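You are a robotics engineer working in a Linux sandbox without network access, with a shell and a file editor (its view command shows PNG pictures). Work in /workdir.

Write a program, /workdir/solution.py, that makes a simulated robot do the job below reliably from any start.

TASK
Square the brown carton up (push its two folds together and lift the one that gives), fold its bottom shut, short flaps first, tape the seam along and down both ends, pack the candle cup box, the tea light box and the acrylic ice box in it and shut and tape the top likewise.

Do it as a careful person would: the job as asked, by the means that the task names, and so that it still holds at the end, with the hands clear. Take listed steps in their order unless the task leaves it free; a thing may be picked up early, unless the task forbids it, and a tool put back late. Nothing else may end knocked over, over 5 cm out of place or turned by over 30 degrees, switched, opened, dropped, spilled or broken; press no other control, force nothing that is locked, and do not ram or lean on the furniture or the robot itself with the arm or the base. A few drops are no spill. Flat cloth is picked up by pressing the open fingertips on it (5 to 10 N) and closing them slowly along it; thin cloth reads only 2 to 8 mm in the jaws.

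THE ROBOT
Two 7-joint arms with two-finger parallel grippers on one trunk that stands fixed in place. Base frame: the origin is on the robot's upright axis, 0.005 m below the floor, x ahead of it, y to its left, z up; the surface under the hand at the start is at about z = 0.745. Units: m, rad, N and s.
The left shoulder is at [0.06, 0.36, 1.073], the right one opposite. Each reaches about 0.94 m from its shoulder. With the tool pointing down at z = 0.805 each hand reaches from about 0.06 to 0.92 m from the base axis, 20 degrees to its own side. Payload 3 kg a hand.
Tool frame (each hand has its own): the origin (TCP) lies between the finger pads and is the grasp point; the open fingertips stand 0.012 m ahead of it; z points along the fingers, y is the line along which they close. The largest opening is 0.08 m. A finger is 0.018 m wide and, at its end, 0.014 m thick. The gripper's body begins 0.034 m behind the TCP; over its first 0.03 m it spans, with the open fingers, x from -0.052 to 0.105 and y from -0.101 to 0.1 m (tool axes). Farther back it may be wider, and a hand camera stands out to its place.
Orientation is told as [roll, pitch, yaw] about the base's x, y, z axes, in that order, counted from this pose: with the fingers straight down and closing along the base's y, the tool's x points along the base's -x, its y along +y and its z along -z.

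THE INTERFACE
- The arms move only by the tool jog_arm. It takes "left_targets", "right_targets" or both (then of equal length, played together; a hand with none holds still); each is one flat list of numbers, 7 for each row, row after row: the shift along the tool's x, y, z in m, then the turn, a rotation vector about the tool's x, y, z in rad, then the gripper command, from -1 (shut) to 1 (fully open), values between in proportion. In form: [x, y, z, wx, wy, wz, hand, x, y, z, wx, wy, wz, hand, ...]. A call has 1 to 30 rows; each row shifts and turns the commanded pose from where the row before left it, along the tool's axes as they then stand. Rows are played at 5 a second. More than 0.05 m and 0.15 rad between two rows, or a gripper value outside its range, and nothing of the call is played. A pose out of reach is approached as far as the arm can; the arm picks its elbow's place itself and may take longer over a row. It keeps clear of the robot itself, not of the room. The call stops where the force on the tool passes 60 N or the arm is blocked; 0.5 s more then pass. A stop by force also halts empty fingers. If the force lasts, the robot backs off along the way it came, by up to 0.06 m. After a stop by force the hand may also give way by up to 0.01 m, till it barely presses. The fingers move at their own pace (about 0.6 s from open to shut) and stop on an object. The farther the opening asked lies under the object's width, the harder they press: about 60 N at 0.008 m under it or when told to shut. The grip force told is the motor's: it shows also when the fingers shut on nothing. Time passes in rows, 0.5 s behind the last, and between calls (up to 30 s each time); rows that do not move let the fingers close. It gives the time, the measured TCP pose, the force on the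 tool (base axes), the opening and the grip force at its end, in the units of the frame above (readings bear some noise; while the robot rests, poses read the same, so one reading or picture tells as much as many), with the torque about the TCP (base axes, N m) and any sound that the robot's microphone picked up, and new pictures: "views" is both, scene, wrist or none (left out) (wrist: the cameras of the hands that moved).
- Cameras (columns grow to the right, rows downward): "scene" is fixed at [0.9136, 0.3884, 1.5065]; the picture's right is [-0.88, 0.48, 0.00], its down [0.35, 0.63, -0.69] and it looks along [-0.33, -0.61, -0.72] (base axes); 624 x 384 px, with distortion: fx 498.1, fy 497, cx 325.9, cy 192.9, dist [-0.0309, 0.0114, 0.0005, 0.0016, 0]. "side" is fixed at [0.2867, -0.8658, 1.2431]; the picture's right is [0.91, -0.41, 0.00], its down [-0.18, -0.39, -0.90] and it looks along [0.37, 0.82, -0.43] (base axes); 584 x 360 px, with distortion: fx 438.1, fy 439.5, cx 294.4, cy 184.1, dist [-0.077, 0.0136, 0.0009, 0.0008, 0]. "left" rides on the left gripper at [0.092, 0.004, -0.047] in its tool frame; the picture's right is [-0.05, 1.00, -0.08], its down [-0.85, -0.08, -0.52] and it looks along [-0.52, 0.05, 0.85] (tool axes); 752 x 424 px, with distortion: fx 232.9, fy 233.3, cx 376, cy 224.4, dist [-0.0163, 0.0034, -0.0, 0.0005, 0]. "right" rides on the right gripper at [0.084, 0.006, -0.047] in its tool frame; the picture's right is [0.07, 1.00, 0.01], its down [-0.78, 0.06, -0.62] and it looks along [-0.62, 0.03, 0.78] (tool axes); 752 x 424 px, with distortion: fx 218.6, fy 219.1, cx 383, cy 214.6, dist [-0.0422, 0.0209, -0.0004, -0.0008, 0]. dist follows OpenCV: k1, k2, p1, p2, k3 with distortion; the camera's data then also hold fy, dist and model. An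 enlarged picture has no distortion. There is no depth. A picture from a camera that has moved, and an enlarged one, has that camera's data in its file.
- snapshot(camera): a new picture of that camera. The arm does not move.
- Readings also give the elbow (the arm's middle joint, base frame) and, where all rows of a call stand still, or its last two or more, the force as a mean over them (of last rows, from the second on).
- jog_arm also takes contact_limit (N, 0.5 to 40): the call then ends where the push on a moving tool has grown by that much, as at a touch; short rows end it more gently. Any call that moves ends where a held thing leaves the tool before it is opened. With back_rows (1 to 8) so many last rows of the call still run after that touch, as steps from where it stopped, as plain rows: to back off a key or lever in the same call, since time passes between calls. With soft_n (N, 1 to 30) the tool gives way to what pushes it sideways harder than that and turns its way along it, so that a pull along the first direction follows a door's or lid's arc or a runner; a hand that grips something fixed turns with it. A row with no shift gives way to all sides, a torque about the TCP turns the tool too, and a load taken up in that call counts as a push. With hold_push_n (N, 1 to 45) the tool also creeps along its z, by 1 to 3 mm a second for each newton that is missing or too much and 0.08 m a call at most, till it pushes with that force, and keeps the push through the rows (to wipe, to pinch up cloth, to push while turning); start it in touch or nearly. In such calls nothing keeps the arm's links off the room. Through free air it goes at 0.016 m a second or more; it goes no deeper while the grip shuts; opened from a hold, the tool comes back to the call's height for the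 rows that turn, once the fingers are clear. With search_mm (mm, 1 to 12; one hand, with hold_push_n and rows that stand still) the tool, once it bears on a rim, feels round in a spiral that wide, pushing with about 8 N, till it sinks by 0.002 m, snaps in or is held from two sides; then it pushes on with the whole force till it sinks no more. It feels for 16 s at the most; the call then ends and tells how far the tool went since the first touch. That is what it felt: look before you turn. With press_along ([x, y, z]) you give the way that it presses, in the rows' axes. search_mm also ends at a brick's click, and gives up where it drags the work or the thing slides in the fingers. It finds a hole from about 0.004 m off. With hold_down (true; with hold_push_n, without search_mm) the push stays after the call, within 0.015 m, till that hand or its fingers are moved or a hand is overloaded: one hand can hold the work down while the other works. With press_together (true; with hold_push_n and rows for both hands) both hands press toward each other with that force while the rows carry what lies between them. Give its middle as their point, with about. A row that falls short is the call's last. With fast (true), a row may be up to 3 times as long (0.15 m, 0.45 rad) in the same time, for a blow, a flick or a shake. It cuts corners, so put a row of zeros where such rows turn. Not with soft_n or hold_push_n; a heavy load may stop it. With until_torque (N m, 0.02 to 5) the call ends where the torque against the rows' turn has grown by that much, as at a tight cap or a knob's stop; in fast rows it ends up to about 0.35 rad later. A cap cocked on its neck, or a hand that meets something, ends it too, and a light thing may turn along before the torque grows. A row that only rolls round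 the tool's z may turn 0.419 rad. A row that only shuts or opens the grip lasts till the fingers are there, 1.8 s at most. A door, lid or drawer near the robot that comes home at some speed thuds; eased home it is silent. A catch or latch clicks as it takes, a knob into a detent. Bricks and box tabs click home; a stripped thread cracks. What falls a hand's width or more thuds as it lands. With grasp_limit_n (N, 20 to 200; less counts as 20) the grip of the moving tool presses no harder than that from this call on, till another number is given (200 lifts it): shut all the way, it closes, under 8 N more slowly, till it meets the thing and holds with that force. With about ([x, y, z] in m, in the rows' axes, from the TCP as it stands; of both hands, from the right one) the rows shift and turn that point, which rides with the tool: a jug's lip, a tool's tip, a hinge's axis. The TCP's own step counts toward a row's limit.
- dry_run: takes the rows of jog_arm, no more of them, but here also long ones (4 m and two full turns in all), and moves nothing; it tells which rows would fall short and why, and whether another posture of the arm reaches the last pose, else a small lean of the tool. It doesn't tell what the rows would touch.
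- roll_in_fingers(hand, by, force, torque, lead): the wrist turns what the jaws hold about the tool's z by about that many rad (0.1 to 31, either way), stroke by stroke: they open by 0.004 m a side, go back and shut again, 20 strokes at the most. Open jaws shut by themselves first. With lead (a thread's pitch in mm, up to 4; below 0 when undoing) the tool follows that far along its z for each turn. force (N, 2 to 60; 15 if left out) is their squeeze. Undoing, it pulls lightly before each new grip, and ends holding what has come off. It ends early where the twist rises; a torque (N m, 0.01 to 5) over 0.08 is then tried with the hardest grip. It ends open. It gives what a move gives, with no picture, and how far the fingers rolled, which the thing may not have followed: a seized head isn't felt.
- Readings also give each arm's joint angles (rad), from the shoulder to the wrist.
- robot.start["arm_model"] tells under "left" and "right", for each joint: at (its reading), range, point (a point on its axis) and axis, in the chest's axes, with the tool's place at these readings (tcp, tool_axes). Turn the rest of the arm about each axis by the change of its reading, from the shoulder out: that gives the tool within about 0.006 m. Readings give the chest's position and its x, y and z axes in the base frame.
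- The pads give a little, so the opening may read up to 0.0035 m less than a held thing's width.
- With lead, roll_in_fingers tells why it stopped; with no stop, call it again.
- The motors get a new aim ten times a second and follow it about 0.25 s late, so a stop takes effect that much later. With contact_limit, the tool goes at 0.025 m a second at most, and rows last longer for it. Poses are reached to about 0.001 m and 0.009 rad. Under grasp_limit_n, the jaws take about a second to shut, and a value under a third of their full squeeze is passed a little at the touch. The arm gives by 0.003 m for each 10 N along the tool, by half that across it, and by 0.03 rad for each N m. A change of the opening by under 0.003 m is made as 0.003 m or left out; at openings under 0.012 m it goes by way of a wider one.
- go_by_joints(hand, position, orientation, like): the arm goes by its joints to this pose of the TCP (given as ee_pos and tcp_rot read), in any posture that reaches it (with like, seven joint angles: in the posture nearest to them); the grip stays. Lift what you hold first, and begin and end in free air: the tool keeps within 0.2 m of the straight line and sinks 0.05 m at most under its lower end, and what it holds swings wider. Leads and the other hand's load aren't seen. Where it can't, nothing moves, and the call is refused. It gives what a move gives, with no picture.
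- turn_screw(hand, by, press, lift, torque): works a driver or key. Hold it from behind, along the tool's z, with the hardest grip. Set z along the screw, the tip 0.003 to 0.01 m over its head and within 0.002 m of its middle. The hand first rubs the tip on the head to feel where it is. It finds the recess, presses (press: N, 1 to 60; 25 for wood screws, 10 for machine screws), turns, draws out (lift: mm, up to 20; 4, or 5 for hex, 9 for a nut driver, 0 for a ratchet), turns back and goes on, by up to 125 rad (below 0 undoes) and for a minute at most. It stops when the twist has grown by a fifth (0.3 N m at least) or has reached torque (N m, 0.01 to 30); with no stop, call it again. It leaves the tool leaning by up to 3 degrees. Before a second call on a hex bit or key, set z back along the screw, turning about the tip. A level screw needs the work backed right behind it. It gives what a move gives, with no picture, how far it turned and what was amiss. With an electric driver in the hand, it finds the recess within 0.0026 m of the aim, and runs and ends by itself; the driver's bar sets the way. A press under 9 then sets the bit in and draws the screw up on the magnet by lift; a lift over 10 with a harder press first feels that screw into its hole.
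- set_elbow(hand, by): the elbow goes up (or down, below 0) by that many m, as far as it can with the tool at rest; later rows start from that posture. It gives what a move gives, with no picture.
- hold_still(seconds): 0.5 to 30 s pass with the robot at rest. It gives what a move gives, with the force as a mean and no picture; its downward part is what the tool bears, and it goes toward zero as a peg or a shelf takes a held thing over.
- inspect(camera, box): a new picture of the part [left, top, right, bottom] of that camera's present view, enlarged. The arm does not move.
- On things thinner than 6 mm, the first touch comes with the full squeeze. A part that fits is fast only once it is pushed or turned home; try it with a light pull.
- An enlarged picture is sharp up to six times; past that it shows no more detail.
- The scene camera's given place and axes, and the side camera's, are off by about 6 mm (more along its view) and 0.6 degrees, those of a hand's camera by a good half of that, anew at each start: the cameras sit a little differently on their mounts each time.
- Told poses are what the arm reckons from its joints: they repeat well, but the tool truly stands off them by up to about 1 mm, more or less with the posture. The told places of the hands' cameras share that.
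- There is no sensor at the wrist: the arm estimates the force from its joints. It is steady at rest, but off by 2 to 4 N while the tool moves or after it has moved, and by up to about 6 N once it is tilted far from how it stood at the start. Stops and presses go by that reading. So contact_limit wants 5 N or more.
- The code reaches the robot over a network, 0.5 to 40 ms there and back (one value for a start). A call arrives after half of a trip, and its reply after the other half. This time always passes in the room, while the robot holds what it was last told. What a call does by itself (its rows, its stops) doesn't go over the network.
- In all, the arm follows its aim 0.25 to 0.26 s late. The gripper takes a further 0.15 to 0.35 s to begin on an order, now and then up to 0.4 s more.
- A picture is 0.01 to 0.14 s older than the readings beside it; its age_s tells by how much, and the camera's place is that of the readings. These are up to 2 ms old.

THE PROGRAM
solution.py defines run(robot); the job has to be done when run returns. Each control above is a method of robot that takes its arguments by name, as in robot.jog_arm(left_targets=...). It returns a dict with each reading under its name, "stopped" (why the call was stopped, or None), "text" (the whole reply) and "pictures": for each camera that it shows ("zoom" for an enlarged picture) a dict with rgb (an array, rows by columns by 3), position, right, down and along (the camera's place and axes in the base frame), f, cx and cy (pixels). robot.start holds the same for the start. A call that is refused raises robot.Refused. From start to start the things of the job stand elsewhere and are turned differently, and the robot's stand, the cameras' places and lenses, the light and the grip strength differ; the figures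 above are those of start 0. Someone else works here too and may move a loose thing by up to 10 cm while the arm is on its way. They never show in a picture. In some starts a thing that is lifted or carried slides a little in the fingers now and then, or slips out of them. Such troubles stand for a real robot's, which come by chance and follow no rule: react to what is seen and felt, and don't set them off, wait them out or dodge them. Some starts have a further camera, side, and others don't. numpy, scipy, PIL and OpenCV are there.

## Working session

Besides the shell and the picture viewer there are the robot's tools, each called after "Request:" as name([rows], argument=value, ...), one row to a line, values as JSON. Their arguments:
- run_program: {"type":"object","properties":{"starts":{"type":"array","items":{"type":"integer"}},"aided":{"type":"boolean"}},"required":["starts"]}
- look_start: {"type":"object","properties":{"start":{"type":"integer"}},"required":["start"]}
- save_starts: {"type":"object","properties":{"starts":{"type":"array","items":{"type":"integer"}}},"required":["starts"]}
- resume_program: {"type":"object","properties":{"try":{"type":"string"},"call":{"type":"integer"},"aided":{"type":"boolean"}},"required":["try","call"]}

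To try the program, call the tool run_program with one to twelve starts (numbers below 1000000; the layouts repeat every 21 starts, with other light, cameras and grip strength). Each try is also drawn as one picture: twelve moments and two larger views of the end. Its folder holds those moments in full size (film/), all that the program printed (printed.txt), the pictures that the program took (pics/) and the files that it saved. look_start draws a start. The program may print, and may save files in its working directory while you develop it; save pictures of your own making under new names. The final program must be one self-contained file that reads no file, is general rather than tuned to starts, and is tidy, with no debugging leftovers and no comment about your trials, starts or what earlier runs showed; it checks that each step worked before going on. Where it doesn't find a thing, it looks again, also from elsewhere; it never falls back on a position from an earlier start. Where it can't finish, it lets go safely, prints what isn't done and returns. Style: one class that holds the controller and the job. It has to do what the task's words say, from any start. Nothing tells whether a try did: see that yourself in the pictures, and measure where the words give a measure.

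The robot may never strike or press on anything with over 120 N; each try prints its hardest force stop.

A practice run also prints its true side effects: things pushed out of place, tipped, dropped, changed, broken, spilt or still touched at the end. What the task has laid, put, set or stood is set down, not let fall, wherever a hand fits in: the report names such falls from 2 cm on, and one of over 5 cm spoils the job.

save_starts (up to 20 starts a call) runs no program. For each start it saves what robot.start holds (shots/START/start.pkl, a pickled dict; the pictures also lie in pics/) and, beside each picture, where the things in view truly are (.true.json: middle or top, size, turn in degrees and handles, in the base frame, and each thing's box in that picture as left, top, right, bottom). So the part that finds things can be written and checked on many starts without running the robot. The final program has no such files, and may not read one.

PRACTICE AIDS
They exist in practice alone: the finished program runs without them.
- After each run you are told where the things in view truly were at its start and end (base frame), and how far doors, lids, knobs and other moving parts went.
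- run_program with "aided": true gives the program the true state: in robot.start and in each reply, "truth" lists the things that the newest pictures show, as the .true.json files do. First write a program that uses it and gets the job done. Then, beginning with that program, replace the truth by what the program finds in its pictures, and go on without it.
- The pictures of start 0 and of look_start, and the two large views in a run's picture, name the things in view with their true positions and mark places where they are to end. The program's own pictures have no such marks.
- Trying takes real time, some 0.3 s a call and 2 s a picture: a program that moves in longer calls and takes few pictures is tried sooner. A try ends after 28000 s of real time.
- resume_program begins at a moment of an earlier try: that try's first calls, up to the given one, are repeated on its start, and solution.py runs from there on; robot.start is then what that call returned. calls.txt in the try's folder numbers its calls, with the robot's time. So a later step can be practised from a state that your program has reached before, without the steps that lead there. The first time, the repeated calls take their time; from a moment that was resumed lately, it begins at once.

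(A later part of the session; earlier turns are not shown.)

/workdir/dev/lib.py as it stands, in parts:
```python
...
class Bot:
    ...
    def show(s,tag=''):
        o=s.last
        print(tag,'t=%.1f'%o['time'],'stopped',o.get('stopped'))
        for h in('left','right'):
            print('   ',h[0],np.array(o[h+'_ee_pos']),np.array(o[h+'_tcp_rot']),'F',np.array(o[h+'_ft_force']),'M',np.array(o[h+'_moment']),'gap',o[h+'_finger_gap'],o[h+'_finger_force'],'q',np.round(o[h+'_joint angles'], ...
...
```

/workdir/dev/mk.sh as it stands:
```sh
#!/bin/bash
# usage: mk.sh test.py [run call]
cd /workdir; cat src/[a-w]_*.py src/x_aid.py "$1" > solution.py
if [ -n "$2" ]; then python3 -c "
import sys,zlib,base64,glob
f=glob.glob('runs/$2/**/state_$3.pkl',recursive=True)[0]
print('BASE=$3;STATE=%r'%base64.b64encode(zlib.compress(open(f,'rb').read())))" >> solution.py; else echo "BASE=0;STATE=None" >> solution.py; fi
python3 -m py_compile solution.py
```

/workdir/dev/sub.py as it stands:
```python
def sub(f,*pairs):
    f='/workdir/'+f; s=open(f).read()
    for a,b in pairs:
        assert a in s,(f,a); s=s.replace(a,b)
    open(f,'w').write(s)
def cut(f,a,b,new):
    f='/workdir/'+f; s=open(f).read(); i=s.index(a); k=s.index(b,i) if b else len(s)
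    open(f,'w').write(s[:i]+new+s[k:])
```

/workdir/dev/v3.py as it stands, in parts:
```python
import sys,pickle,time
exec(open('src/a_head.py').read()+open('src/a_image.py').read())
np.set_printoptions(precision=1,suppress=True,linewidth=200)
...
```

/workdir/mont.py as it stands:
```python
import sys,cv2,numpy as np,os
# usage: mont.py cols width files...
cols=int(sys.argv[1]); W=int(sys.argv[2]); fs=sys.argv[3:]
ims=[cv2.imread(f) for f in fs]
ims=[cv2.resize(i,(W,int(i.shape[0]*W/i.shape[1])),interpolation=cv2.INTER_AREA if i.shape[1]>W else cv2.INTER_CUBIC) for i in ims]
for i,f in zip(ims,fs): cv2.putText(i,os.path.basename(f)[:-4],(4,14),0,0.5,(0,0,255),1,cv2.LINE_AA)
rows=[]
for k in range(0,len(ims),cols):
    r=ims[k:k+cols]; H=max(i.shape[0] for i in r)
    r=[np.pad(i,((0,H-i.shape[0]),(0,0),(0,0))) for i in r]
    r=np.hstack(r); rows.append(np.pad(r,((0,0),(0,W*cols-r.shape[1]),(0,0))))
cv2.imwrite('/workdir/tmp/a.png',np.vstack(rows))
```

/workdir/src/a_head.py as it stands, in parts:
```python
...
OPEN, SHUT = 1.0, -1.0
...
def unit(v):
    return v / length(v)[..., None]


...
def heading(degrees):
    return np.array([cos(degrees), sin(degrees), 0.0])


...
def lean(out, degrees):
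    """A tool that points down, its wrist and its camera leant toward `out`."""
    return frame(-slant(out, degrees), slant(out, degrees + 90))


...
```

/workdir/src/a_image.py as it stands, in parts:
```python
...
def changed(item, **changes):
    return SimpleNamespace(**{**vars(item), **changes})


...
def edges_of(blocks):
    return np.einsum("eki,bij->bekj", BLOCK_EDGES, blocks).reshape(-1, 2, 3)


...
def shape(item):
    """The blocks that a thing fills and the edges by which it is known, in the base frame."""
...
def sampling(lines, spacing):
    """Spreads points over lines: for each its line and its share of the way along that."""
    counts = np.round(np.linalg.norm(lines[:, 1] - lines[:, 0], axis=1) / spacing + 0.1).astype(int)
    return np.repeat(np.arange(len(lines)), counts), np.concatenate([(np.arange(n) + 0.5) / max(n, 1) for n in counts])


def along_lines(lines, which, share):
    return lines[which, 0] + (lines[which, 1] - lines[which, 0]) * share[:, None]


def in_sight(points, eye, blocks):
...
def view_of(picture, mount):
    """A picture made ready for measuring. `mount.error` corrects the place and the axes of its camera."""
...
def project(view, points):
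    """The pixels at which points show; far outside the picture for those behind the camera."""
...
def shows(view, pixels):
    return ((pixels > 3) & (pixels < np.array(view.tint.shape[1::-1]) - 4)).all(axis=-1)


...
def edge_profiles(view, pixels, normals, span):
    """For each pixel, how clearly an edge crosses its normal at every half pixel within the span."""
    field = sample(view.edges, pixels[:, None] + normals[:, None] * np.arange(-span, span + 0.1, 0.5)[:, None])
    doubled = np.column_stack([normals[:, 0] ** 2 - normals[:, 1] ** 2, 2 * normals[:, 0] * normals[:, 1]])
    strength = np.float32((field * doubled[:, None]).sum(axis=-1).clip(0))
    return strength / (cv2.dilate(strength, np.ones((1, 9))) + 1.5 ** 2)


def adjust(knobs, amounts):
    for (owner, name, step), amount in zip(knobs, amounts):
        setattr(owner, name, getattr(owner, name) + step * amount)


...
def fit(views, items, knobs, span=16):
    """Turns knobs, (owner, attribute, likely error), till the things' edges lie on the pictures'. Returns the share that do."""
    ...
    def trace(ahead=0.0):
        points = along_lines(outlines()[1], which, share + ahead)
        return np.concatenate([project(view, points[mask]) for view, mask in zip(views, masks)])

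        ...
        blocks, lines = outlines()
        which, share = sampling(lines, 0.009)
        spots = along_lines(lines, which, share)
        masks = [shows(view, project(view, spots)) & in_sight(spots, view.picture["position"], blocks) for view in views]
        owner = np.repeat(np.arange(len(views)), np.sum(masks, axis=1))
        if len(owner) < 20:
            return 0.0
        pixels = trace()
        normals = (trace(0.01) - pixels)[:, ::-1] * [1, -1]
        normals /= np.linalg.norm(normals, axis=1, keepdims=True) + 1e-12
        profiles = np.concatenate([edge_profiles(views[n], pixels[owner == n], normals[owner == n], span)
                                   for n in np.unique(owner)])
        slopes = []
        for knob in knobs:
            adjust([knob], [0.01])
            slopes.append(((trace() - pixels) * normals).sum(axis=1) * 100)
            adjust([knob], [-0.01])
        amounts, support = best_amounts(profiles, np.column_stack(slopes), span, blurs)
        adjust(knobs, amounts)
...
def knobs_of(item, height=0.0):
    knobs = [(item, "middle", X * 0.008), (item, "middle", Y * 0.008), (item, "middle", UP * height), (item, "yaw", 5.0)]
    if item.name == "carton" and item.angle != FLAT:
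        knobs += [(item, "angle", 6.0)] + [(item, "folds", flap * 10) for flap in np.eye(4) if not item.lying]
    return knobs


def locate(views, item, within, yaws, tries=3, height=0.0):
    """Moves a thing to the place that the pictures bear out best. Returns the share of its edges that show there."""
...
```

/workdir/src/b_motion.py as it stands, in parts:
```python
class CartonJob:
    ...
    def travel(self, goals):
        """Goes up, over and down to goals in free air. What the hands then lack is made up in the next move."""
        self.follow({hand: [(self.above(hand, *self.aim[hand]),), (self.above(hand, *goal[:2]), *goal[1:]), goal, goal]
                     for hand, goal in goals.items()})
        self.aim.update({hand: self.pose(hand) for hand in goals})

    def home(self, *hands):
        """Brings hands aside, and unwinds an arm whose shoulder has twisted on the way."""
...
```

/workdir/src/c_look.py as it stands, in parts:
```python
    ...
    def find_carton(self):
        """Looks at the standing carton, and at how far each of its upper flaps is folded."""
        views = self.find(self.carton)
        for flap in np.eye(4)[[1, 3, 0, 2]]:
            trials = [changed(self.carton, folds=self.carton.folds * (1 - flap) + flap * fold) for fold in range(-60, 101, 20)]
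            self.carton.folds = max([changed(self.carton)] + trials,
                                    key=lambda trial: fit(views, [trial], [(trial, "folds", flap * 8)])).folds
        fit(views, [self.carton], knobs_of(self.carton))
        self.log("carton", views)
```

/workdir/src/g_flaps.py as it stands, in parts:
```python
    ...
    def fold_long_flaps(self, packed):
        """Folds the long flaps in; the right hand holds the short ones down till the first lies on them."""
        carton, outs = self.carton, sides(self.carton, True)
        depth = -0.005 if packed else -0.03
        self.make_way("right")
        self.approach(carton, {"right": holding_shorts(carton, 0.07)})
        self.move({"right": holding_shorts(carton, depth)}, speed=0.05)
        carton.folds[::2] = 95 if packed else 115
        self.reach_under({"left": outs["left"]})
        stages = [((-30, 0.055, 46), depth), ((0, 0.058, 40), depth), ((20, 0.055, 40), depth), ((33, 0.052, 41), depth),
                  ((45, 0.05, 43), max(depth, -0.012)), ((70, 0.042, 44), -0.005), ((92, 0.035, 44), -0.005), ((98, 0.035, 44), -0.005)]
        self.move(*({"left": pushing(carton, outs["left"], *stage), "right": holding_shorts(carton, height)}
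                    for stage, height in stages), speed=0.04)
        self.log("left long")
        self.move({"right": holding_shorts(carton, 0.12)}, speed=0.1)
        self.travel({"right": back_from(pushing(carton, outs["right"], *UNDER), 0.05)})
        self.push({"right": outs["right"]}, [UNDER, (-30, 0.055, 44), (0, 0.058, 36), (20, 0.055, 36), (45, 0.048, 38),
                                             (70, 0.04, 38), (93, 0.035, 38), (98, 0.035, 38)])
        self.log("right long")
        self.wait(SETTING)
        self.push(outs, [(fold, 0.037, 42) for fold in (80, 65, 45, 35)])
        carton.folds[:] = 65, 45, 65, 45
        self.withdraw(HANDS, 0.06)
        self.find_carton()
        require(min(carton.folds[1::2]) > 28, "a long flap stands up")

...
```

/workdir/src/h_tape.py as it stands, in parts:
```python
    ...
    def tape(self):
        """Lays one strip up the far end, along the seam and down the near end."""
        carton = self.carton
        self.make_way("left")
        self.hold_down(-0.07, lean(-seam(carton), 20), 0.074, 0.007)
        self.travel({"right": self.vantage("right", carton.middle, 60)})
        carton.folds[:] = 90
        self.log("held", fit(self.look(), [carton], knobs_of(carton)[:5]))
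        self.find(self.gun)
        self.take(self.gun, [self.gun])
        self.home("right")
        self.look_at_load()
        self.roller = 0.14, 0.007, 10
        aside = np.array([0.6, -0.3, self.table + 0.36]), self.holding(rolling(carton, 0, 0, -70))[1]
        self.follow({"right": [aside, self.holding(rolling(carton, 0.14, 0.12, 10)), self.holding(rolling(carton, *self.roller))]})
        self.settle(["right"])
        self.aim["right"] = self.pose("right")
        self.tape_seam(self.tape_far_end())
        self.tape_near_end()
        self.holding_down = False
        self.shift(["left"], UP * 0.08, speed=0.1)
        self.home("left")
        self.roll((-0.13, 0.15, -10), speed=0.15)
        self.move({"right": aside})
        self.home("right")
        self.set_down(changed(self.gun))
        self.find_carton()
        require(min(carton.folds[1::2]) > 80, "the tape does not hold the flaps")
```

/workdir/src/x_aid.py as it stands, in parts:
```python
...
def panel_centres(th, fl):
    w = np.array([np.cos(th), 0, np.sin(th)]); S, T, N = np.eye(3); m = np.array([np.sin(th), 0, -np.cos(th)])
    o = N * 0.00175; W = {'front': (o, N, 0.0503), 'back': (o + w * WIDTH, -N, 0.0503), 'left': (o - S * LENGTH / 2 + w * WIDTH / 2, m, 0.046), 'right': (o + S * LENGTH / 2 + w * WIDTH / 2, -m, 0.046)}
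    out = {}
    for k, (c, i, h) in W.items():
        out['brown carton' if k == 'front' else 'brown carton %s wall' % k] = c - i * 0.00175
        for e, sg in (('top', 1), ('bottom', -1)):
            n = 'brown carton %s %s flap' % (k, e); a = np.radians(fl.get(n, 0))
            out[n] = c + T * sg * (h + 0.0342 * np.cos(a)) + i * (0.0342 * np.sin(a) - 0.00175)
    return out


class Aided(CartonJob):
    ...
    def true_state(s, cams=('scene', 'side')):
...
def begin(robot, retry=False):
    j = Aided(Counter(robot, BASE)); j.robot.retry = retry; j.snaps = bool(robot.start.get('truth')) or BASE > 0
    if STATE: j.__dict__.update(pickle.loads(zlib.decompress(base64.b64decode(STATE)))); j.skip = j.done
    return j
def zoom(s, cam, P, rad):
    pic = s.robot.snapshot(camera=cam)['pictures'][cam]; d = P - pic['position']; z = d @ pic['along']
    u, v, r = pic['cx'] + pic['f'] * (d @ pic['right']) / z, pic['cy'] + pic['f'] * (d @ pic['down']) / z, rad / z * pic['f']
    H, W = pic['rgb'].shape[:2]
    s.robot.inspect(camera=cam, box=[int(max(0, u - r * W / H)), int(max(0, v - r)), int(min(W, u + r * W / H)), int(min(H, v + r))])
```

View /workdir/runs/059_start0/film.png

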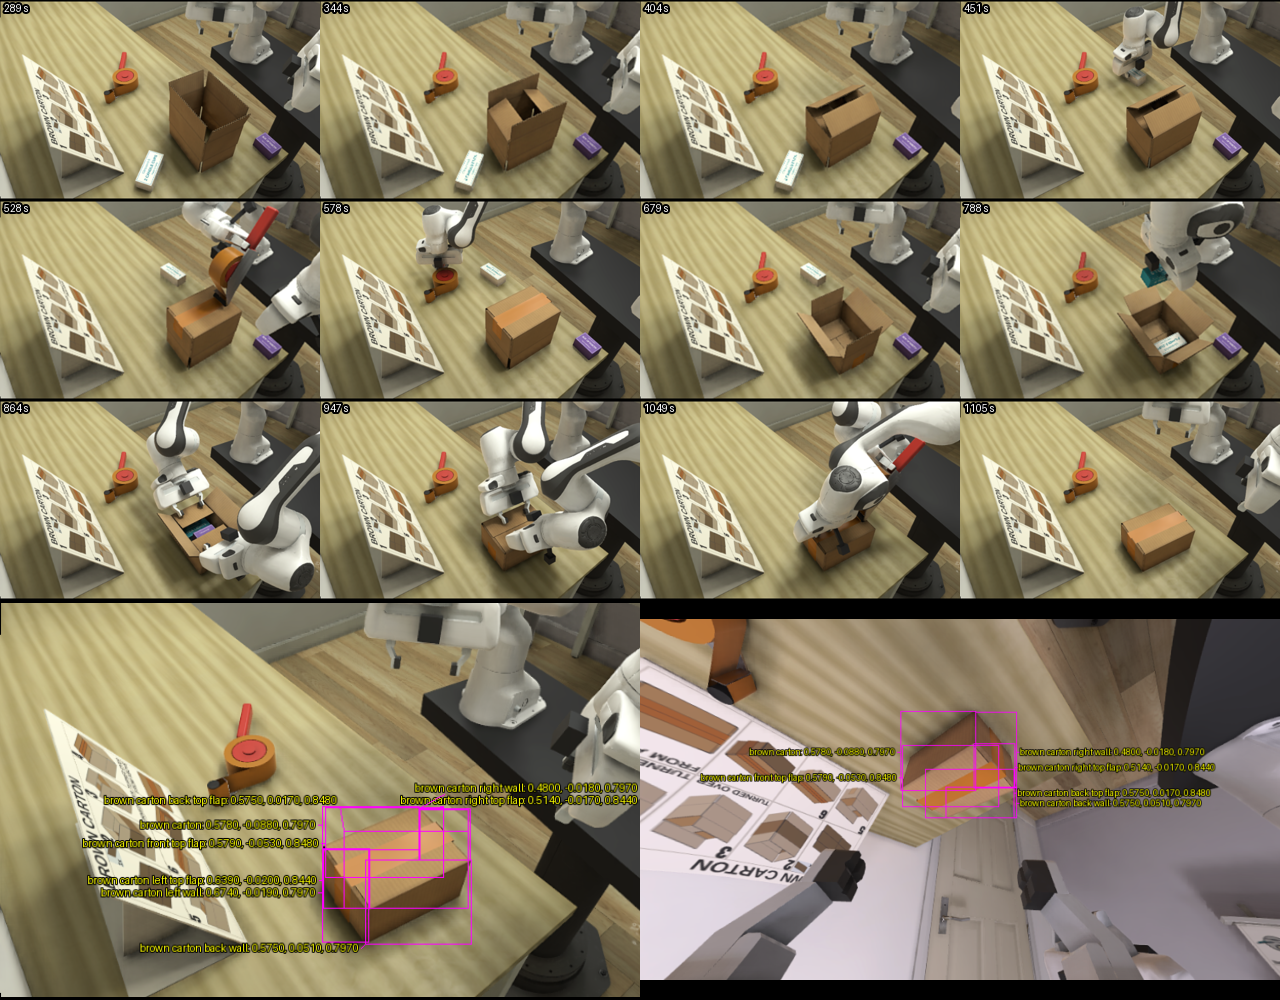

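```bash
cd /workdir && ls runs/059_start0/film; ls runs/059_start0/pics | tail -12; cat runs/059_start0/printed.txt; grep -v "roll\|approach\|^  " runs/059_start0/log.txt | cut -c1-210 | tail -30
```

```text
00_289s.png
01_344s.png
02_404s.png
03_451s.png
04_528s.png
05_578s.png
06_679s.png
07_788s.png
08_864s.png
09_947s.png
10_1049s.png
11_1105s.png
525_scene.json
525_scene.png
526_side.json
526_side.png
531_left.json
531_left.png
531_right.json
531_right.png
532_scene.json
532_scene.png
533_side.json
533_side.png
Trouble: the tape does not hold the flaps
Stopped (no retry). Not done: taping the top; putting the tape gun back.
== 353 step 17 pack t=805
356 found: acrylic ice box off [ 0. -0.  1.] yaw 1.0 support 0.83
366 load: acrylic ice box off [1. 0. 0.] yaw 0.4 pitch 0.6 shift [-2.  0.  1.] support 0.73 gap 0.0496
370 lowered: [ 0.0011 -0.0002 -0.0015] L[-1.6 -0.4  0.9] R[ 0.7 -0.5  2.8] | th 88.2 bb=90 fb=90 lb=90 rb=90 bt=-51 ft=-50 lt=-51 rt=-51 mid [ 0.558 -0.012  0.797] yaw -88.8 T [0. 0. 1.]
375 found: carton off [ 1. -1.  2.] yaw -0.1 ang 92.1 support 0.57
375 carton: off [ 0. -1.  2.] yaw -0.0 ang 91.9 folds [-51. -51. -51. -49.] || th 88.2 bb=90 fb=90 rb=90 bt=-51 ft=-50 lt=-51 rt=-51 mid [ 0.558 -0.012  0.797] yaw -88.8 T [0. 0. 1.]
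== 375 step 18 pack t=850
381 shorts pushed:  L[ 1.3 -0.3  6.8] R[-0.4  0.1  8.1] | th 88.2 bb=90 fb=90 lb=90 rb=90 bt=-51 ft=-50 lt=89 rt=89 mid [ 0.559 -0.013  0.797] yaw -88.7 T [0. 0. 1.]
386 found: carton off [ 0. -0.  2.] yaw 0.2 ang 91.9 support 0.58
386 carton: off [ 0. -0.  2.] yaw 0.2 ang 91.9 folds [ 48. -51.  47. -49.] || th 88.2 bb=90 rb=90 bt=-51 ft=-50 lt=47 rt=46 mid [ 0.559 -0.012  0.798] yaw -88.6 T [-0. -0.  1.]
== 386 step 19 fold_short_flaps t=879
398 found: carton off [ 0. -1.  2.] yaw -0.2 ang 92.0 support 0.57
398 carton: off [ 0. -1.  2.] yaw 0.1 ang 91.7 folds [ 97. -28.  46. -50.] || th 88.2 bb=90 fb=90 rb=90 bt=-30 ft=-50 lt=47 rt=46 mid [ 0.561 -0.02   0.797] yaw -179.4 T [-0.  0.  1.]
== 398 step 20 swivel t=910
408 left long:  L[ 1.2 -0.5  8.9] R[-0.7 -2.2  7.1] | th 88.2 bb=90 fb=90 lb=90 rb=90 bt=90 ft=-50 lt=90 rt=90 mid [ 0.575 -0.022  0.797] yaw -178.7 T [0. 0. 1.]
413 right long:  L[1.2 2.3 7.8] R[-2.1 -3.7 10.9] | th 88.2 bb=90 fb=90 lb=90 rb=90 bt=90 ft=90 lt=90 rt=90 mid [ 0.574 -0.02   0.797] yaw -178.8 T [-0.  0.  1.]
418 found: carton off [-1. -0.  2.] yaw 0.4 ang 92.3 support 0.52
418 carton: off [-1. -0.  2.] yaw 0.4 ang 92.1 folds [85. 47. 61. 47.] || th 88.2 bt=46 ft=46 lt=88 rt=88 mid [ 0.574 -0.019  0.797] yaw -178.7 T [ 0. -0.  1.]
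== 418 step 21 fold_long_flaps t=963
425 holding:  L[-1.6  2.6 13.5] R[-0.8 -0.4  1.1] | th 88.2 bt=89 ft=88 lt=90 rt=90 mid [ 0.574 -0.019  0.797] yaw -178.7 T [-0. -0.  1.]
429 held: 0.4157 L[ 0.8  1.5 13.1] R[ 0.1 -0.5  2.1] | th 88.2 bt=89 ft=88 lt=90 rt=90 mid [ 0.574 -0.019  0.797] yaw -178.7 T [-0. -0.  1.]
431 found: tape gun off [ 0. -1.  1.] yaw -0.5 support 0.89
440 load: tape gun off [ 1. -1. -1.] yaw -0.0 pitch -1.3 shift [-1.2  0.   1. ] support 0.47 gap 0.0221
460 holding:  L[-2.3  0.2  6.4] R[ 0.6 -1.3  3.2] | th 88.2 bt=90 ft=90 lt=90 rt=90 mid [ 0.573 -0.02   0.797] yaw -178.8 T [0. 0. 1.]
476 load: tape gun off [1. 0. 0.] yaw 0.1 pitch 0.5 shift [-0.3  0.  -0.1] support 0.65 gap 0.0221
480 lowered: [ 0.0003  0.0004 -0.0003] L[-0.1  0.6  0.9] R[-0.6 -0.6  0. ] | th 88.2 bt=90 lt=90 rt=90 mid [ 0.577 -0.018  0.797] yaw 179.6 T [-0.  0.  1.]
485 found: carton off [-2. -1.  2.] yaw 0.6 ang 92.1 support 0.44
485 carton: off [-1. -1.  2.] yaw 0.5 ang 92.2 folds [85. 25. 83. 96.] || th 88.2 bt=90 ft=90 lt=90 rt=90 mid [ 0.577 -0.018  0.797] yaw 179.6 T [0. 0. 1.]
487 trouble:  L[-0.3  0.6  0.3] R[-0.4  0.8  0.1] | th 88.2 bt=90 ft=90 lt=90 rt=90 mid [ 0.577 -0.018  0.797] yaw 179.6 T [0. 0. 1.]
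TROUBLE require:54 < tape:1351 the tape does not hold the flaps
```

```bash
cd /workdir && cat > dev/ends.py <<'EOF'

def run(robot):
    s = begin(robot); s.skip = 0
    c = s.true_state(); m = c.middle
    zoom(s, 'scene', m + X * 0.09, 0.08)
    zoom(s, 'side', m - X * 0.09, 0.08)
    s.home('left')
    s.travel({'right': (m + np.array([-0.2, -0.06, 0.12]), lean(-X, 10), OPEN)})
    zoom(s, 'right', m - X * 0.098, 0.08)
    s.travel({'right': (m + np.array([-0.105, -0.2, 0.06]), lean(-Y, 40), OPEN)})
    zoom(s, 'right', m - X * 0.098, 0.08)
    s.travel({'right': (m + np.array([0.105, -0.2, 0.06]), lean(-Y, 40), OPEN)})
    zoom(s, 'right', m + X * 0.098, 0.08)
EOF
dev/mk.sh dev/ends.py 059_start0 418; tail -3 runs/059_start0/calls.txt
```

```text
485 1102.8 s jog_arm
486 1105.1 s snapshot
487 1105.1 s snapshot
```

Request:
resume_program(try="059_start0", call=487, aided=true)

```text
start 0: the program ran to its end; ended at 1123 s after 16 calls; force stops 0; side effects: none; picture: runs/060_start0/film.png
truly, at the start (base frame, m): brown carton middle [0.578, -0.151, 0.747], turned -114.0 degrees; candle cup box middle [0.765, 0.006, 0.766], turned -137.0 degrees; brown carton inside top [0.537, -0.133, 0.816], turned -114.0 degrees; tea light box middle [0.529, 0.085, 0.764], turned 107.0 degrees; acrylic ice box middle [0.431, 0.057, 0.765], turned -87.0 degrees; brown carton back top flap middle [0.601, -0.309, 0.755], turned to 0.0 degrees (shut 90.0, open 0.0); brown carton right top flap middle [0.587, -0.333, 0.749], turned to -0.0 degrees (shut 90.0, open 0.0); brown carton back wall middle [0.523, -0.275, 0.755], turned to 178.0 degrees (shut 90.0, open 0.0); brown carton right wall middle [0.512, -0.3, 0.749], turned to 2.0 degrees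 (shut 90.0, open 0.0); red tape gun middle [0.661, -0.464, 0.774], turned 61.0 degrees; brown carton front top flap middle [0.655, -0.185, 0.747], turned to 0.0 degrees (shut 90.0, open 0.0); brown carton left top flap middle [0.663, -0.158, 0.753], turned to 0.0 degrees (shut 90.0, open 0.0); brown carton back bottom flap middle [0.445, -0.241, 0.755], turned to 0.0 degrees (shut 90.0, open 0.0); brown carton left wall middle [0.589, -0.126, 0.753], turned to 2.0 degrees (shut 90.0, open 0.0); brown carton right bottom flap middle [0.438, -0.267, 0.749], turned to -0.0 degrees (shut 90.0, open 0.0); brown carton front bottom flap middle [0.5, -0.117, 0.747], turned to 0.0 degrees (shut 90.0, open 0.0)
truly, at the end (base frame, m): brown carton middle [0.578, -0.088, 0.797], turned 180.0 degrees; candle cup box middle [0.617, -0.021, 0.773], turned -89.0 degrees; tea light box middle [0.539, -0.011, 0.771], turned 90.0 degrees; acrylic ice box middle [0.601, -0.032, 0.814], turned 91.0 degrees; brown carton front top flap middle [0.579, -0.053, 0.848], turned to 90.0 degrees (shut 90.0, open 0.0); brown carton left top flap middle [0.639, -0.02, 0.844], turned to 89.7 degrees (shut 90.0, open 0.0); brown carton left wall middle [0.674, -0.019, 0.797], turned to 88.2 degrees (shut 90.0, open 0.0); brown carton front bottom flap middle [0.579, -0.053, 0.747], turned to 90.0 degrees (shut 90.0, open 0.0); brown carton left bottom flap middle [0.639, -0.02, 0.75], turned to 89.7 degrees (shut 90.0, open 0.0); red tape gun middle [0.661, -0.468, 0.774], turned 62.0 degrees; leaflet middle [0.941, -0.243, 0.878], turned -88.0 degrees; brown carton back top flap middle [0.575, 0.017, 0.848], turned to 90.0 degrees (shut 90.0, open 0.0); brown carton right top flap middle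 [0.514, -0.017, 0.844], turned to 89.7 degrees (shut 90.0, open 0.0); brown carton back bottom flap middle [0.575, 0.017, 0.747], turned to 90.0 degrees (shut 90.0, open 0.0); brown carton right bottom flap middle [0.514, -0.017, 0.75], turned to 89.7 degrees (shut 90.0, open 0.0); brown carton right wall middle [0.48, -0.018, 0.797], turned to 88.2 degrees (shut 90.0, open 0.0)
truly, parts that move: brown carton back top flap turns from 90 (shut) to 0 (open) degrees: 0 at the start, -54.2 to 90.4 on the way, 90 at the end; brown carton right top flap turns from 90 (shut) to 0 (open) degrees: -0 at the start, -54.6 to 90.4 on the way, 89.7 at the end; brown carton back wall turns from 90 (shut) to 0 (open) degrees: 178 at the start, 91.7 to 178 on the way, 91.8 at the end; brown carton right wall turns from 90 (shut) to 0 (open) degrees: 2 at the start, 2 to 88.3 on the way, 88.2 at the end; brown carton front top flap turns from 90 (shut) to 0 (open) degrees: 0 at the start, -53.8 to 90.3 on the way, 90 at the end; brown carton left top flap turns from 90 (shut) to 0 (open) degrees: 0 at the start, -54.6 to 90.4 on the way, 89.7 at the end; brown carton back bottom flap turns from 90 (shut) to 0 (open) degrees: 0 at the start, -0.5 to 90.3 on the way, 90 at the end; brown carton left wall turns from 90 (shut) to 0 (open) degrees: 2 at the start, 2 to 88.3 on the way, 88.2 at the end
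```

```bash
cd /workdir && ls runs/060_start0/pics | grep png; python3 mont.py 2 700 runs/060_start0/pics/*zoom*.png
```

```text
542_side.png
543_scene.png
544_side.png
545_scene.png
546_zoom.png
547_side.png
548_zoom.png
551_right.png
552_zoom.png
554_right.png
555_zoom.png
557_right.png
558_zoom.png
```

View /workdir/tmp/a.png

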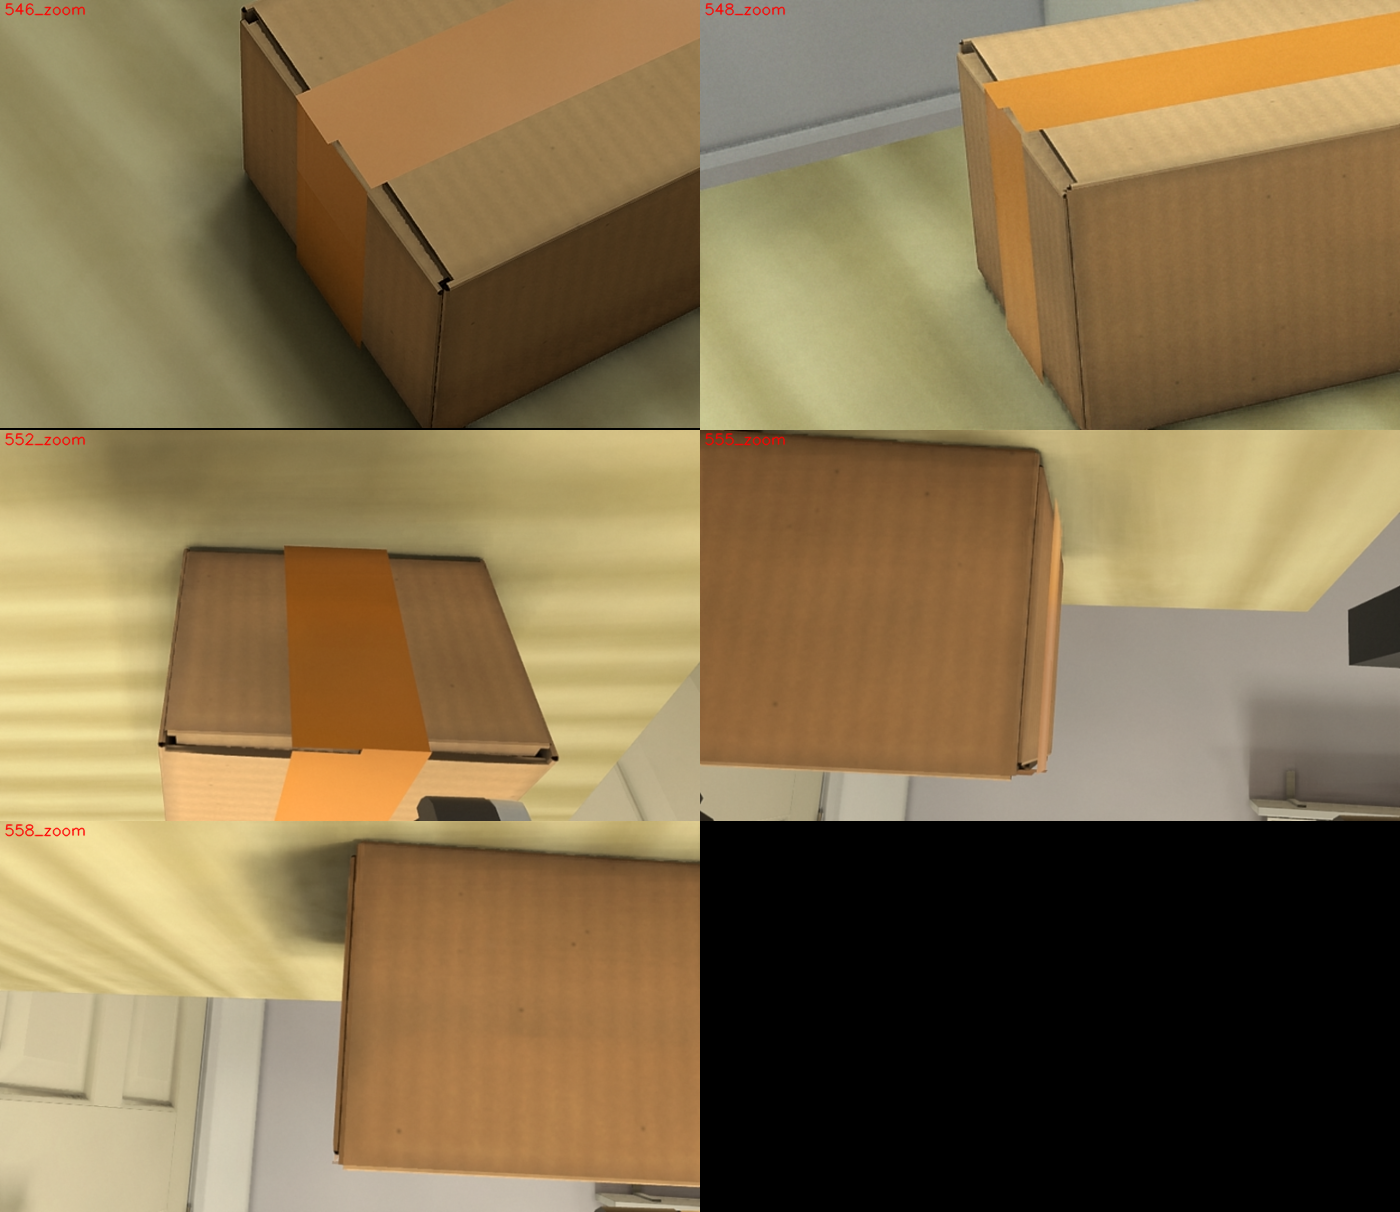

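```bash
cd /workdir && cat > dev/looks.py <<'EOF'
import glob, pickle, sys, re
src = ''.join(open(f).read() for f in sorted(glob.glob('/workdir/src/[a-x]_*.py')))
exec(compile(src, 'all', 'exec'))
def load(f):
    d = pickle.load(open(f, 'rb')); st = SimpleNamespace(**d['state'])
    views = [view_of({**p, 'rgb': cv2.imdecode(p['rgb'], -1)}, st.mounts[p['hand']]) for p in d['pics']]
    return views, st, d['truth']
def tagged(pattern, tag):
    for log in sorted(glob.glob('/workdir/runs/%s/log.txt' % pattern)):
        for l in open(log):
            m = re.match(r'(\d+) %s' % tag, l)
            if m:
                f = log.replace('log.txt', 'look_%s.pkl' % m.group(1))
                if os.path.exists(f): yield f, l
def true_folds(c, truth):
    out = np.full(4, np.nan)
    for k, v in truth.items():
        if 'flap' in k and v['centre'][2] > c.middle[2]:
            w = k.split()[2]; wall = truth.get('brown carton' if w == 'front' else 'brown carton %s wall' % w) or v
            d = np.array(wall['centre']) - c.middle
            a, b = np.linalg.solve(np.array([heading(c.yaw), heading(c.yaw + c.angle)])[:, :2].T, d[:2])
            out[(1 if b > 0 else 3) if w in ('front', 'back') else (0 if a > 0 else 2)] = v['now']
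    return out
EOF
cat > dev/vf.py <<'EOF'
exec(open('/workdir/dev/looks.py').read())
def flap_curve(views, carton, n, folds):
    res = []
    for fold in folds:
        c = changed(carton, folds=np.where(np.arange(4) == n, fold, carton.folds))
        blocks = shape(c)[0]
        lines = edges_of(blocks[3 * n + 1:3 * n + 2])
        which, share = sampling(lines, 0.006)
        pts, ahead = along_lines(lines, which, share), along_lines(lines, which, share + 0.01)
        mid, al, fl, _ = blocks[3 * n + 1]
        r = (pts - mid) @ fl / (fl @ fl)
        row = []
        for v in views:
            px = project(v, pts); m = shows(v, px) & in_sight(pts, v.picture['position'], blocks)
            nr = unit((project(v, ahead) - px)[:, ::-1] * [1, -1] + 1e-12)
            e = edge_profiles(v, px, nr, 4)[:, 6:11].max(axis=1)
            for part in (r > 0.99, abs(r) < 0.99):
                row += [e[m & part].mean() if (m & part).any() else np.nan, (m & part).sum()]
        res.append(row)
    return np.array(res)
data = []
for f, l in tagged(sys.argv[1], 'carton:'):
    views, st, truth = load(f); c = changed(st.carton)
    locate(views, c, 0.14, c.yaw + np.arange(-90, 90, 3))
    t = true_folds(c, truth); folds = np.arange(-60, 101, 2)
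    print(f.split('/')[-2:], 'exp', np.round(st.carton.folds), 'local', np.round(c.folds), 'true', np.round(t))
    data.append((f, st.carton.folds, c.folds, t, [flap_curve(views, c, n, folds) for n in range(4)]))
pickle.dump(data, open('/workdir/tmp/vf.pkl', 'wb'))
EOF
time OMP_NUM_THREADS=1 python3 dev/vf.py '05[5-9]*'
```

```text
['055_start0', 'look_97.pkl'] exp [0. 0. 0. 0.] local [ 0. -3. -5.  1.] true [-1.  0.  0.  0.]
['055_start0', 'look_111.pkl'] exp [0. 0. 0. 0.] local [-10.  -4. -11.  -1.] true [-10.  -0. -12.  -1.]
['055_start0', 'look_124.pkl'] exp [0. 0. 0. 0.] local [-11.  -3. -11.  -1.] true [-11.  -0. -11.  -1.]
['059_start0', 'look_135.pkl'] exp [65. -3. 65. -1.] local [68. -3. 67.  0.] true [67. -0. 67. -1.]
['059_start0', 'look_147.pkl'] exp [68. -3. 67. -0.] local [68.  0. 66. -1.] true [67. -0. 66. -1.]
['059_start0', 'look_167.pkl'] exp [65. 45. 65. 45.] local [62. 53. 69. 54.] true [88. 52. 88. 53.]
['059_start0', 'look_257.pkl'] exp [90. 90. 90. 90.] local [ 95. 110.  98.  76.] true [90. 90. 90. 90.]
['059_start0', 'look_274.pkl'] exp [0. 0. 0. 0.] local [-0.  0. -3.  0.] true [-1.  1. -1.  0.]
['059_start0', 'look_285.pkl'] exp [ -0. -52.  -3. -52.] local [ -0. -52.  -3. -51.] true [ -1. -51.  -1. -50.]
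['059_start0', 'look_298.pkl'] exp [ -0. -52.  -3. -51.] local [ -2. -51.  -1. -49.] true [ -1. -51.  -1. -50.]
['059_start0', 'look_309.pkl'] exp [-52. -51. -52. -48.] local [-51. -51. -51. -49.] true [-51. -51. -51. -50.]
['059_start0', 'look_331.pkl'] exp [-49. -51. -51. -48.] local [-51. -51. -51. -48.] true [-51. -51. -51. -50.]
['059_start0', 'look_353.pkl'] exp [-51. -51. -51. -48.] local [-51. -51. -51. -48.] true [-51. -51. -51. -50.]
['059_start0', 'look_375.pkl'] exp [-51.  57. -51. -48.] local [-52.  47. -51. -49.] true [-51. -51. -51. -50.]
['059_start0', 'look_386.pkl'] exp [ 55. -51.  55. -49.] local [ 48. -51.  47. -48.] true [ 47. -51.  46. -50.]
['059_start0', 'look_398.pkl'] exp [ 48. -51.  47. -49.] local [ 48. -31.  46. -50.] true [ 47. -30.  46. -50.]
['059_start0', 'look_418.pkl'] exp [65. 45. 65. 45.] local [50. 48. 63. 47.] true [88. 46. 88. 46.]
['059_start0', 'look_485.pkl'] exp [90. 90. 90. 90.] local [95. 72. 95. 74.] true [90. 90. 90. 90.]
real	0m35.276s
user	0m34.600s
sys	0m0.200s
```

```bash
cd /workdir && cat > dev/vf2.py <<'EOF'
import pickle, numpy as np, warnings
warnings.simplefilter('ignore')
folds = np.arange(-60, 101, 2)
for f, exp, loc, t, curves in pickle.load(open('/workdir/tmp/vf.pkl', 'rb')):
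    s = f.split('/')[-1][5:-4].ljust(4)
    for n, c in enumerate(curves):
        e, k = np.nan_to_num(c[:, ::2]), c[:, 1::2]
        tip = (e * k)[:, ::2].sum(1) / (k[:, ::2].sum(1) + 15); side = (e * k)[:, 1::2].sum(1) / (k[:, 1::2].sum(1) + 15)
        sc = np.sqrt(tip * side)
        good = abs(folds - t[n]) < 6; bad = abs(folds - t[n]) > 12
        s += ' | %4.0f: %.2f, false %.2f at %3d' % (t[n], sc[good].max(), sc[bad].max(), folds[bad][sc[bad].argmax()])
    print(s)
EOF
python3 dev/vf2.py
```

```text
97   |   -1: 0.65, false 0.32 at  12 |    0: 0.75, false 0.29 at  46 |    0: 0.57, false 0.42 at -14 |    0: 0.62, false 0.31 at -28
111  |  -10: 0.68, false 0.40 at -22 |   -0: 0.75, false 0.44 at -14 |  -12: 0.63, false 0.42 at -24 |   -1: 0.62, false 0.28 at -30
124  |  -11: 0.71, false 0.39 at -24 |   -0: 0.76, false 0.45 at -46 |  -11: 0.62, false 0.42 at -24 |   -1: 0.62, false 0.29 at -34
135  |   67: 0.59, false 0.34 at -32 |   -0: 0.82, false 0.45 at -14 |   67: 0.61, false 0.38 at -36 |   -1: 0.71, false 0.29 at -36
147  |   67: 0.61, false 0.40 at -26 |   -0: 0.76, false 0.34 at -14 |   66: 0.58, false 0.38 at -10 |   -1: 0.76, false 0.39 at -14
167  |   88: 0.19, false 0.40 at -20 |   52: 0.76, false 0.42 at  40 |   88: 0.22, false 0.37 at  28 |   53: 0.71, false 0.36 at  68
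257  |   90: 0.10, false 0.40 at -30 |   90: 0.16, false 0.50 at  76 |   90: 0.09, false 0.43 at  56 |   90: 0.15, false 0.51 at  76
274  |   -1: 0.64, false 0.30 at -24 |    1: 0.68, false 0.30 at  90 |   -1: 0.72, false 0.35 at -14 |    0: 0.65, false 0.27 at  90
285  |   -1: 0.66, false 0.30 at -22 |  -51: 0.70, false 0.35 at -26 |   -1: 0.78, false 0.39 at -14 |  -50: 0.69, false 0.54 at -36
298  |   -1: 0.74, false 0.32 at -54 |  -51: 0.69, false 0.47 at -26 |   -1: 0.74, false 0.28 at -14 |  -50: 0.74, false 0.59 at -38
309  |  -51: 0.71, false 0.42 at -30 |  -51: 0.71, false 0.43 at -26 |  -51: 0.69, false 0.36 at  56 |  -50: 0.72, false 0.61 at -38
331  |  -51: 0.71, false 0.52 at -30 |  -51: 0.70, false 0.46 at -26 |  -51: 0.71, false 0.38 at  56 |  -50: 0.74, false 0.63 at -38
353  |  -51: 0.70, false 0.50 at  96 |  -51: 0.68, false 0.50 at -28 |  -51: 0.70, false 0.43 at  88 |  -50: 0.72, false 0.61 at -38
375  |  -51: 0.73, false 0.47 at -30 |  -51: 0.67, false 0.52 at -28 |  -51: 0.70, false 0.38 at -10 |  -50: 0.73, false 0.63 at -38
386  |   47: 0.75, false 0.42 at  96 |  -51: 0.68, false 0.50 at -28 |   46: 0.74, false 0.37 at  60 |  -50: 0.72, false 0.55 at -36
398  |   47: 0.70, false 0.49 at  82 |  -30: 0.73, false 0.38 at -16 |   46: 0.78, false 0.47 at  60 |  -50: 0.70, false 0.43 at -28
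418  |   88: 0.24, false 0.45 at  30 |   46: 0.72, false 0.49 at  34 |   88: 0.17, false 0.37 at -16 |   46: 0.80, false 0.48 at  70
485  |   90: 0.06, false 0.49 at  46 |   90: 0.21, false 0.55 at  72 |   90: 0.04, false 0.36 at -24 |   90: 0.10, false 0.50 at  74
```

```bash
cd /workdir && cat > tmp/ed.py <<'EOF'
exec(open('/workdir/dev/sub.py').read())
sub('src/a_image.py', ('''def adjust(knobs, amounts):''', '''def normals_of(pixels, ahead):
    return unit((ahead - pixels)[:, ::-1] * [1, -1] + 1e-12)


def line_support(views, lines, blocks):
    """The share of the lines, as far as they are in sight, that lies on the pictures' edges."""
    which, share = sampling(lines, 0.006)
    points, found = along_lines(lines, which, share), [np.zeros(15)]
    for view in views:
        pixels = project(view, points)
        normals = normals_of(pixels, project(view, along_lines(lines, which, share + 0.01)))
        seen = shows(view, pixels) & in_sight(points, view.picture["position"], blocks)
        found.append(edge_profiles(view, pixels, normals, 4)[seen, 6:11].max(axis=1))
    return np.concatenate(found).mean()


def seen_fold(views, carton, index):
    """The fold at which the tip and the sides of an upper flap show. Where none shows, it is the one expected."""
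    found = [(0.53, carton.folds[index])]
    for fold in range(-60, 76, 2):
        blocks = shape(changed(carton, folds=np.where(np.arange(4) == index, fold, carton.folds)))[0]
        lines = edges_of(blocks[[3 * index + 1]])
        found.append((np.sqrt(line_support(views, lines[6::3], blocks) * line_support(views, lines[1::3], blocks)), fold))
    return max(found)[1]


def adjust(knobs, amounts):'''),
('''        normals = (trace(0.01) - pixels)[:, ::-1] * [1, -1]
        normals /= np.linalg.norm(normals, axis=1, keepdims=True) + 1e-12
''', '''        normals = normals_of(pixels, trace(0.01))
'''),
('''[(item, "folds", flap * 10) for flap in np.eye(4) if not item.lying]''', '''[(item, "folds", flap * 10) for flap in np.eye(4)[item.folds < 85] if not item.lying]'''))
cut('src/c_look.py', '        for flap in np.eye(4)[[1, 3, 0, 2]]:', '        fit(views, [self.carton], knobs_of(self.carton))', '''        for index in (1, 3, 0, 2):
            self.carton.folds[index] = seen_fold(views, self.carton, index)
''')
sub('src/g_flaps.py', ('carton.folds[:] = 65, 45, 65, 45', 'carton.folds[:] = 88, 48, 88, 48'))
sub('src/h_tape.py', ('min(carton.folds[1::2]) > 80', 'min(carton.folds[1::2]) > 66'))
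EOF
python3 tmp/ed.py; cat dev/p1.py; OMP_NUM_THREADS=1 python3 dev/p1.py 2 7 15
```

```text
import sys,pickle,time,glob
exec(''.join(open(f).read() for f in sorted(glob.glob('src/[a-w]_*.py'))))
np.set_printoptions(precision=2,suppress=True,linewidth=200)
S=pickle.load(open('data/scenes.pkl','rb'))
class Fake(CartonJob):
    def __init__(s,k):
        s.table,I,s.table_edges=pickle.loads(pickle.dumps(S[k])); s.boxes=I[:3]; s.carton,s.gun,s.leaflet=I[3:]; s.txt=''; s.moves=[]; s.gone=[]
    def log(s,tag,*a): s.txt+=' %s'%np.array(a)
    def find(s,i): pass
    def bring(s,i,g):
        s.txt+=' %s%s'%(i.name[:3],'' if s.free_grips(i) and s.free_grips(g) else '(slide)'); s.moves.append((changed(i),g)); i.middle,i.yaw=g.middle,g.yaw
def one(k):
    j=Fake(k); t=time.time(); flat0=changed(j.carton)
    try:
        j.make_room_to_open(); j.txt+=' |'; j.carton=j.standing(j.work.place,j.work.yaws[True],False); j.make_room_to_tape(); j.carton=j.standing(j.work.place,j.work.yaws[False],True,-55.); j.txt+=' |'; [(j.clear_away(b,j.work.points),j.boxes.pop(0),j.gone.append(b)) for b in j.boxes[:]]
    except RuntimeError as e: j.txt+=' !!%s'%e
    print(k,j.work.place[:2],list(j.work.yaws.values()),j.txt,'%.0fs'%(time.time()-t),flush=True)
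    im=np.full((300,330,3),255,np.uint8); px=lambda P:(int((0.55-P[1])/0.004),int((1.3-P[0])/0.004))
    for n,o in j.table_edges: cv2.line(im,px(n*o+np.cross(UP,n)*2),px(n*o-np.cross(UP,n)*2),(255,0,0))
    def dr(i,c):
        for a,b in edges_of(shape(i)[0]): cv2.line(im,px(a),px(b),c)
    dr(flat0,(210,210,210))
    for a,b in j.moves: dr(a,(210,210,210)); cv2.line(im,px(a.middle),px(b.middle),(0,0,255))
    if hasattr(j.work,'flat'): dr(j.work.flat,(0,160,255))
    for i in j.others(flat0)+j.gone+[j.carton]: dr(i,(0,100,0))
    for p in j.work.points[j.work.points[:,2]<j.table+0.07]: cv2.circle(im,px(p),0,(255,0,255))
    cv2.putText(im,str(k),(4,16),0,0.6,(0,0,255),2); return im
if __name__=='__main__':
    from multiprocessing import Pool
    ims=Pool(2).map(one,[int(a) for a in sys.argv[1:]] or range(21),1)
    while len(ims)%6: ims.append(ims[0]*0)
    cv2.imwrite('tmp/a.png',np.vstack([np.hstack(ims[i:i+6]) for i in range(0,len(ims),6)]))
2 [ 0.61 -0.02] [0, -90]  [0.18 0.03] !!there is no room for the candle cup box 9s
7 [ 0.62 -0.13] [0, -90]  [0.33 0.09] can tea | tap(slide) !!there is no room for the candle cup box 20s
15 [ 0.61 -0.05] [0, -90]  [0.2  0.05] can tea acr | tap(slide) !!there is no room for the candle cup box 31s
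```

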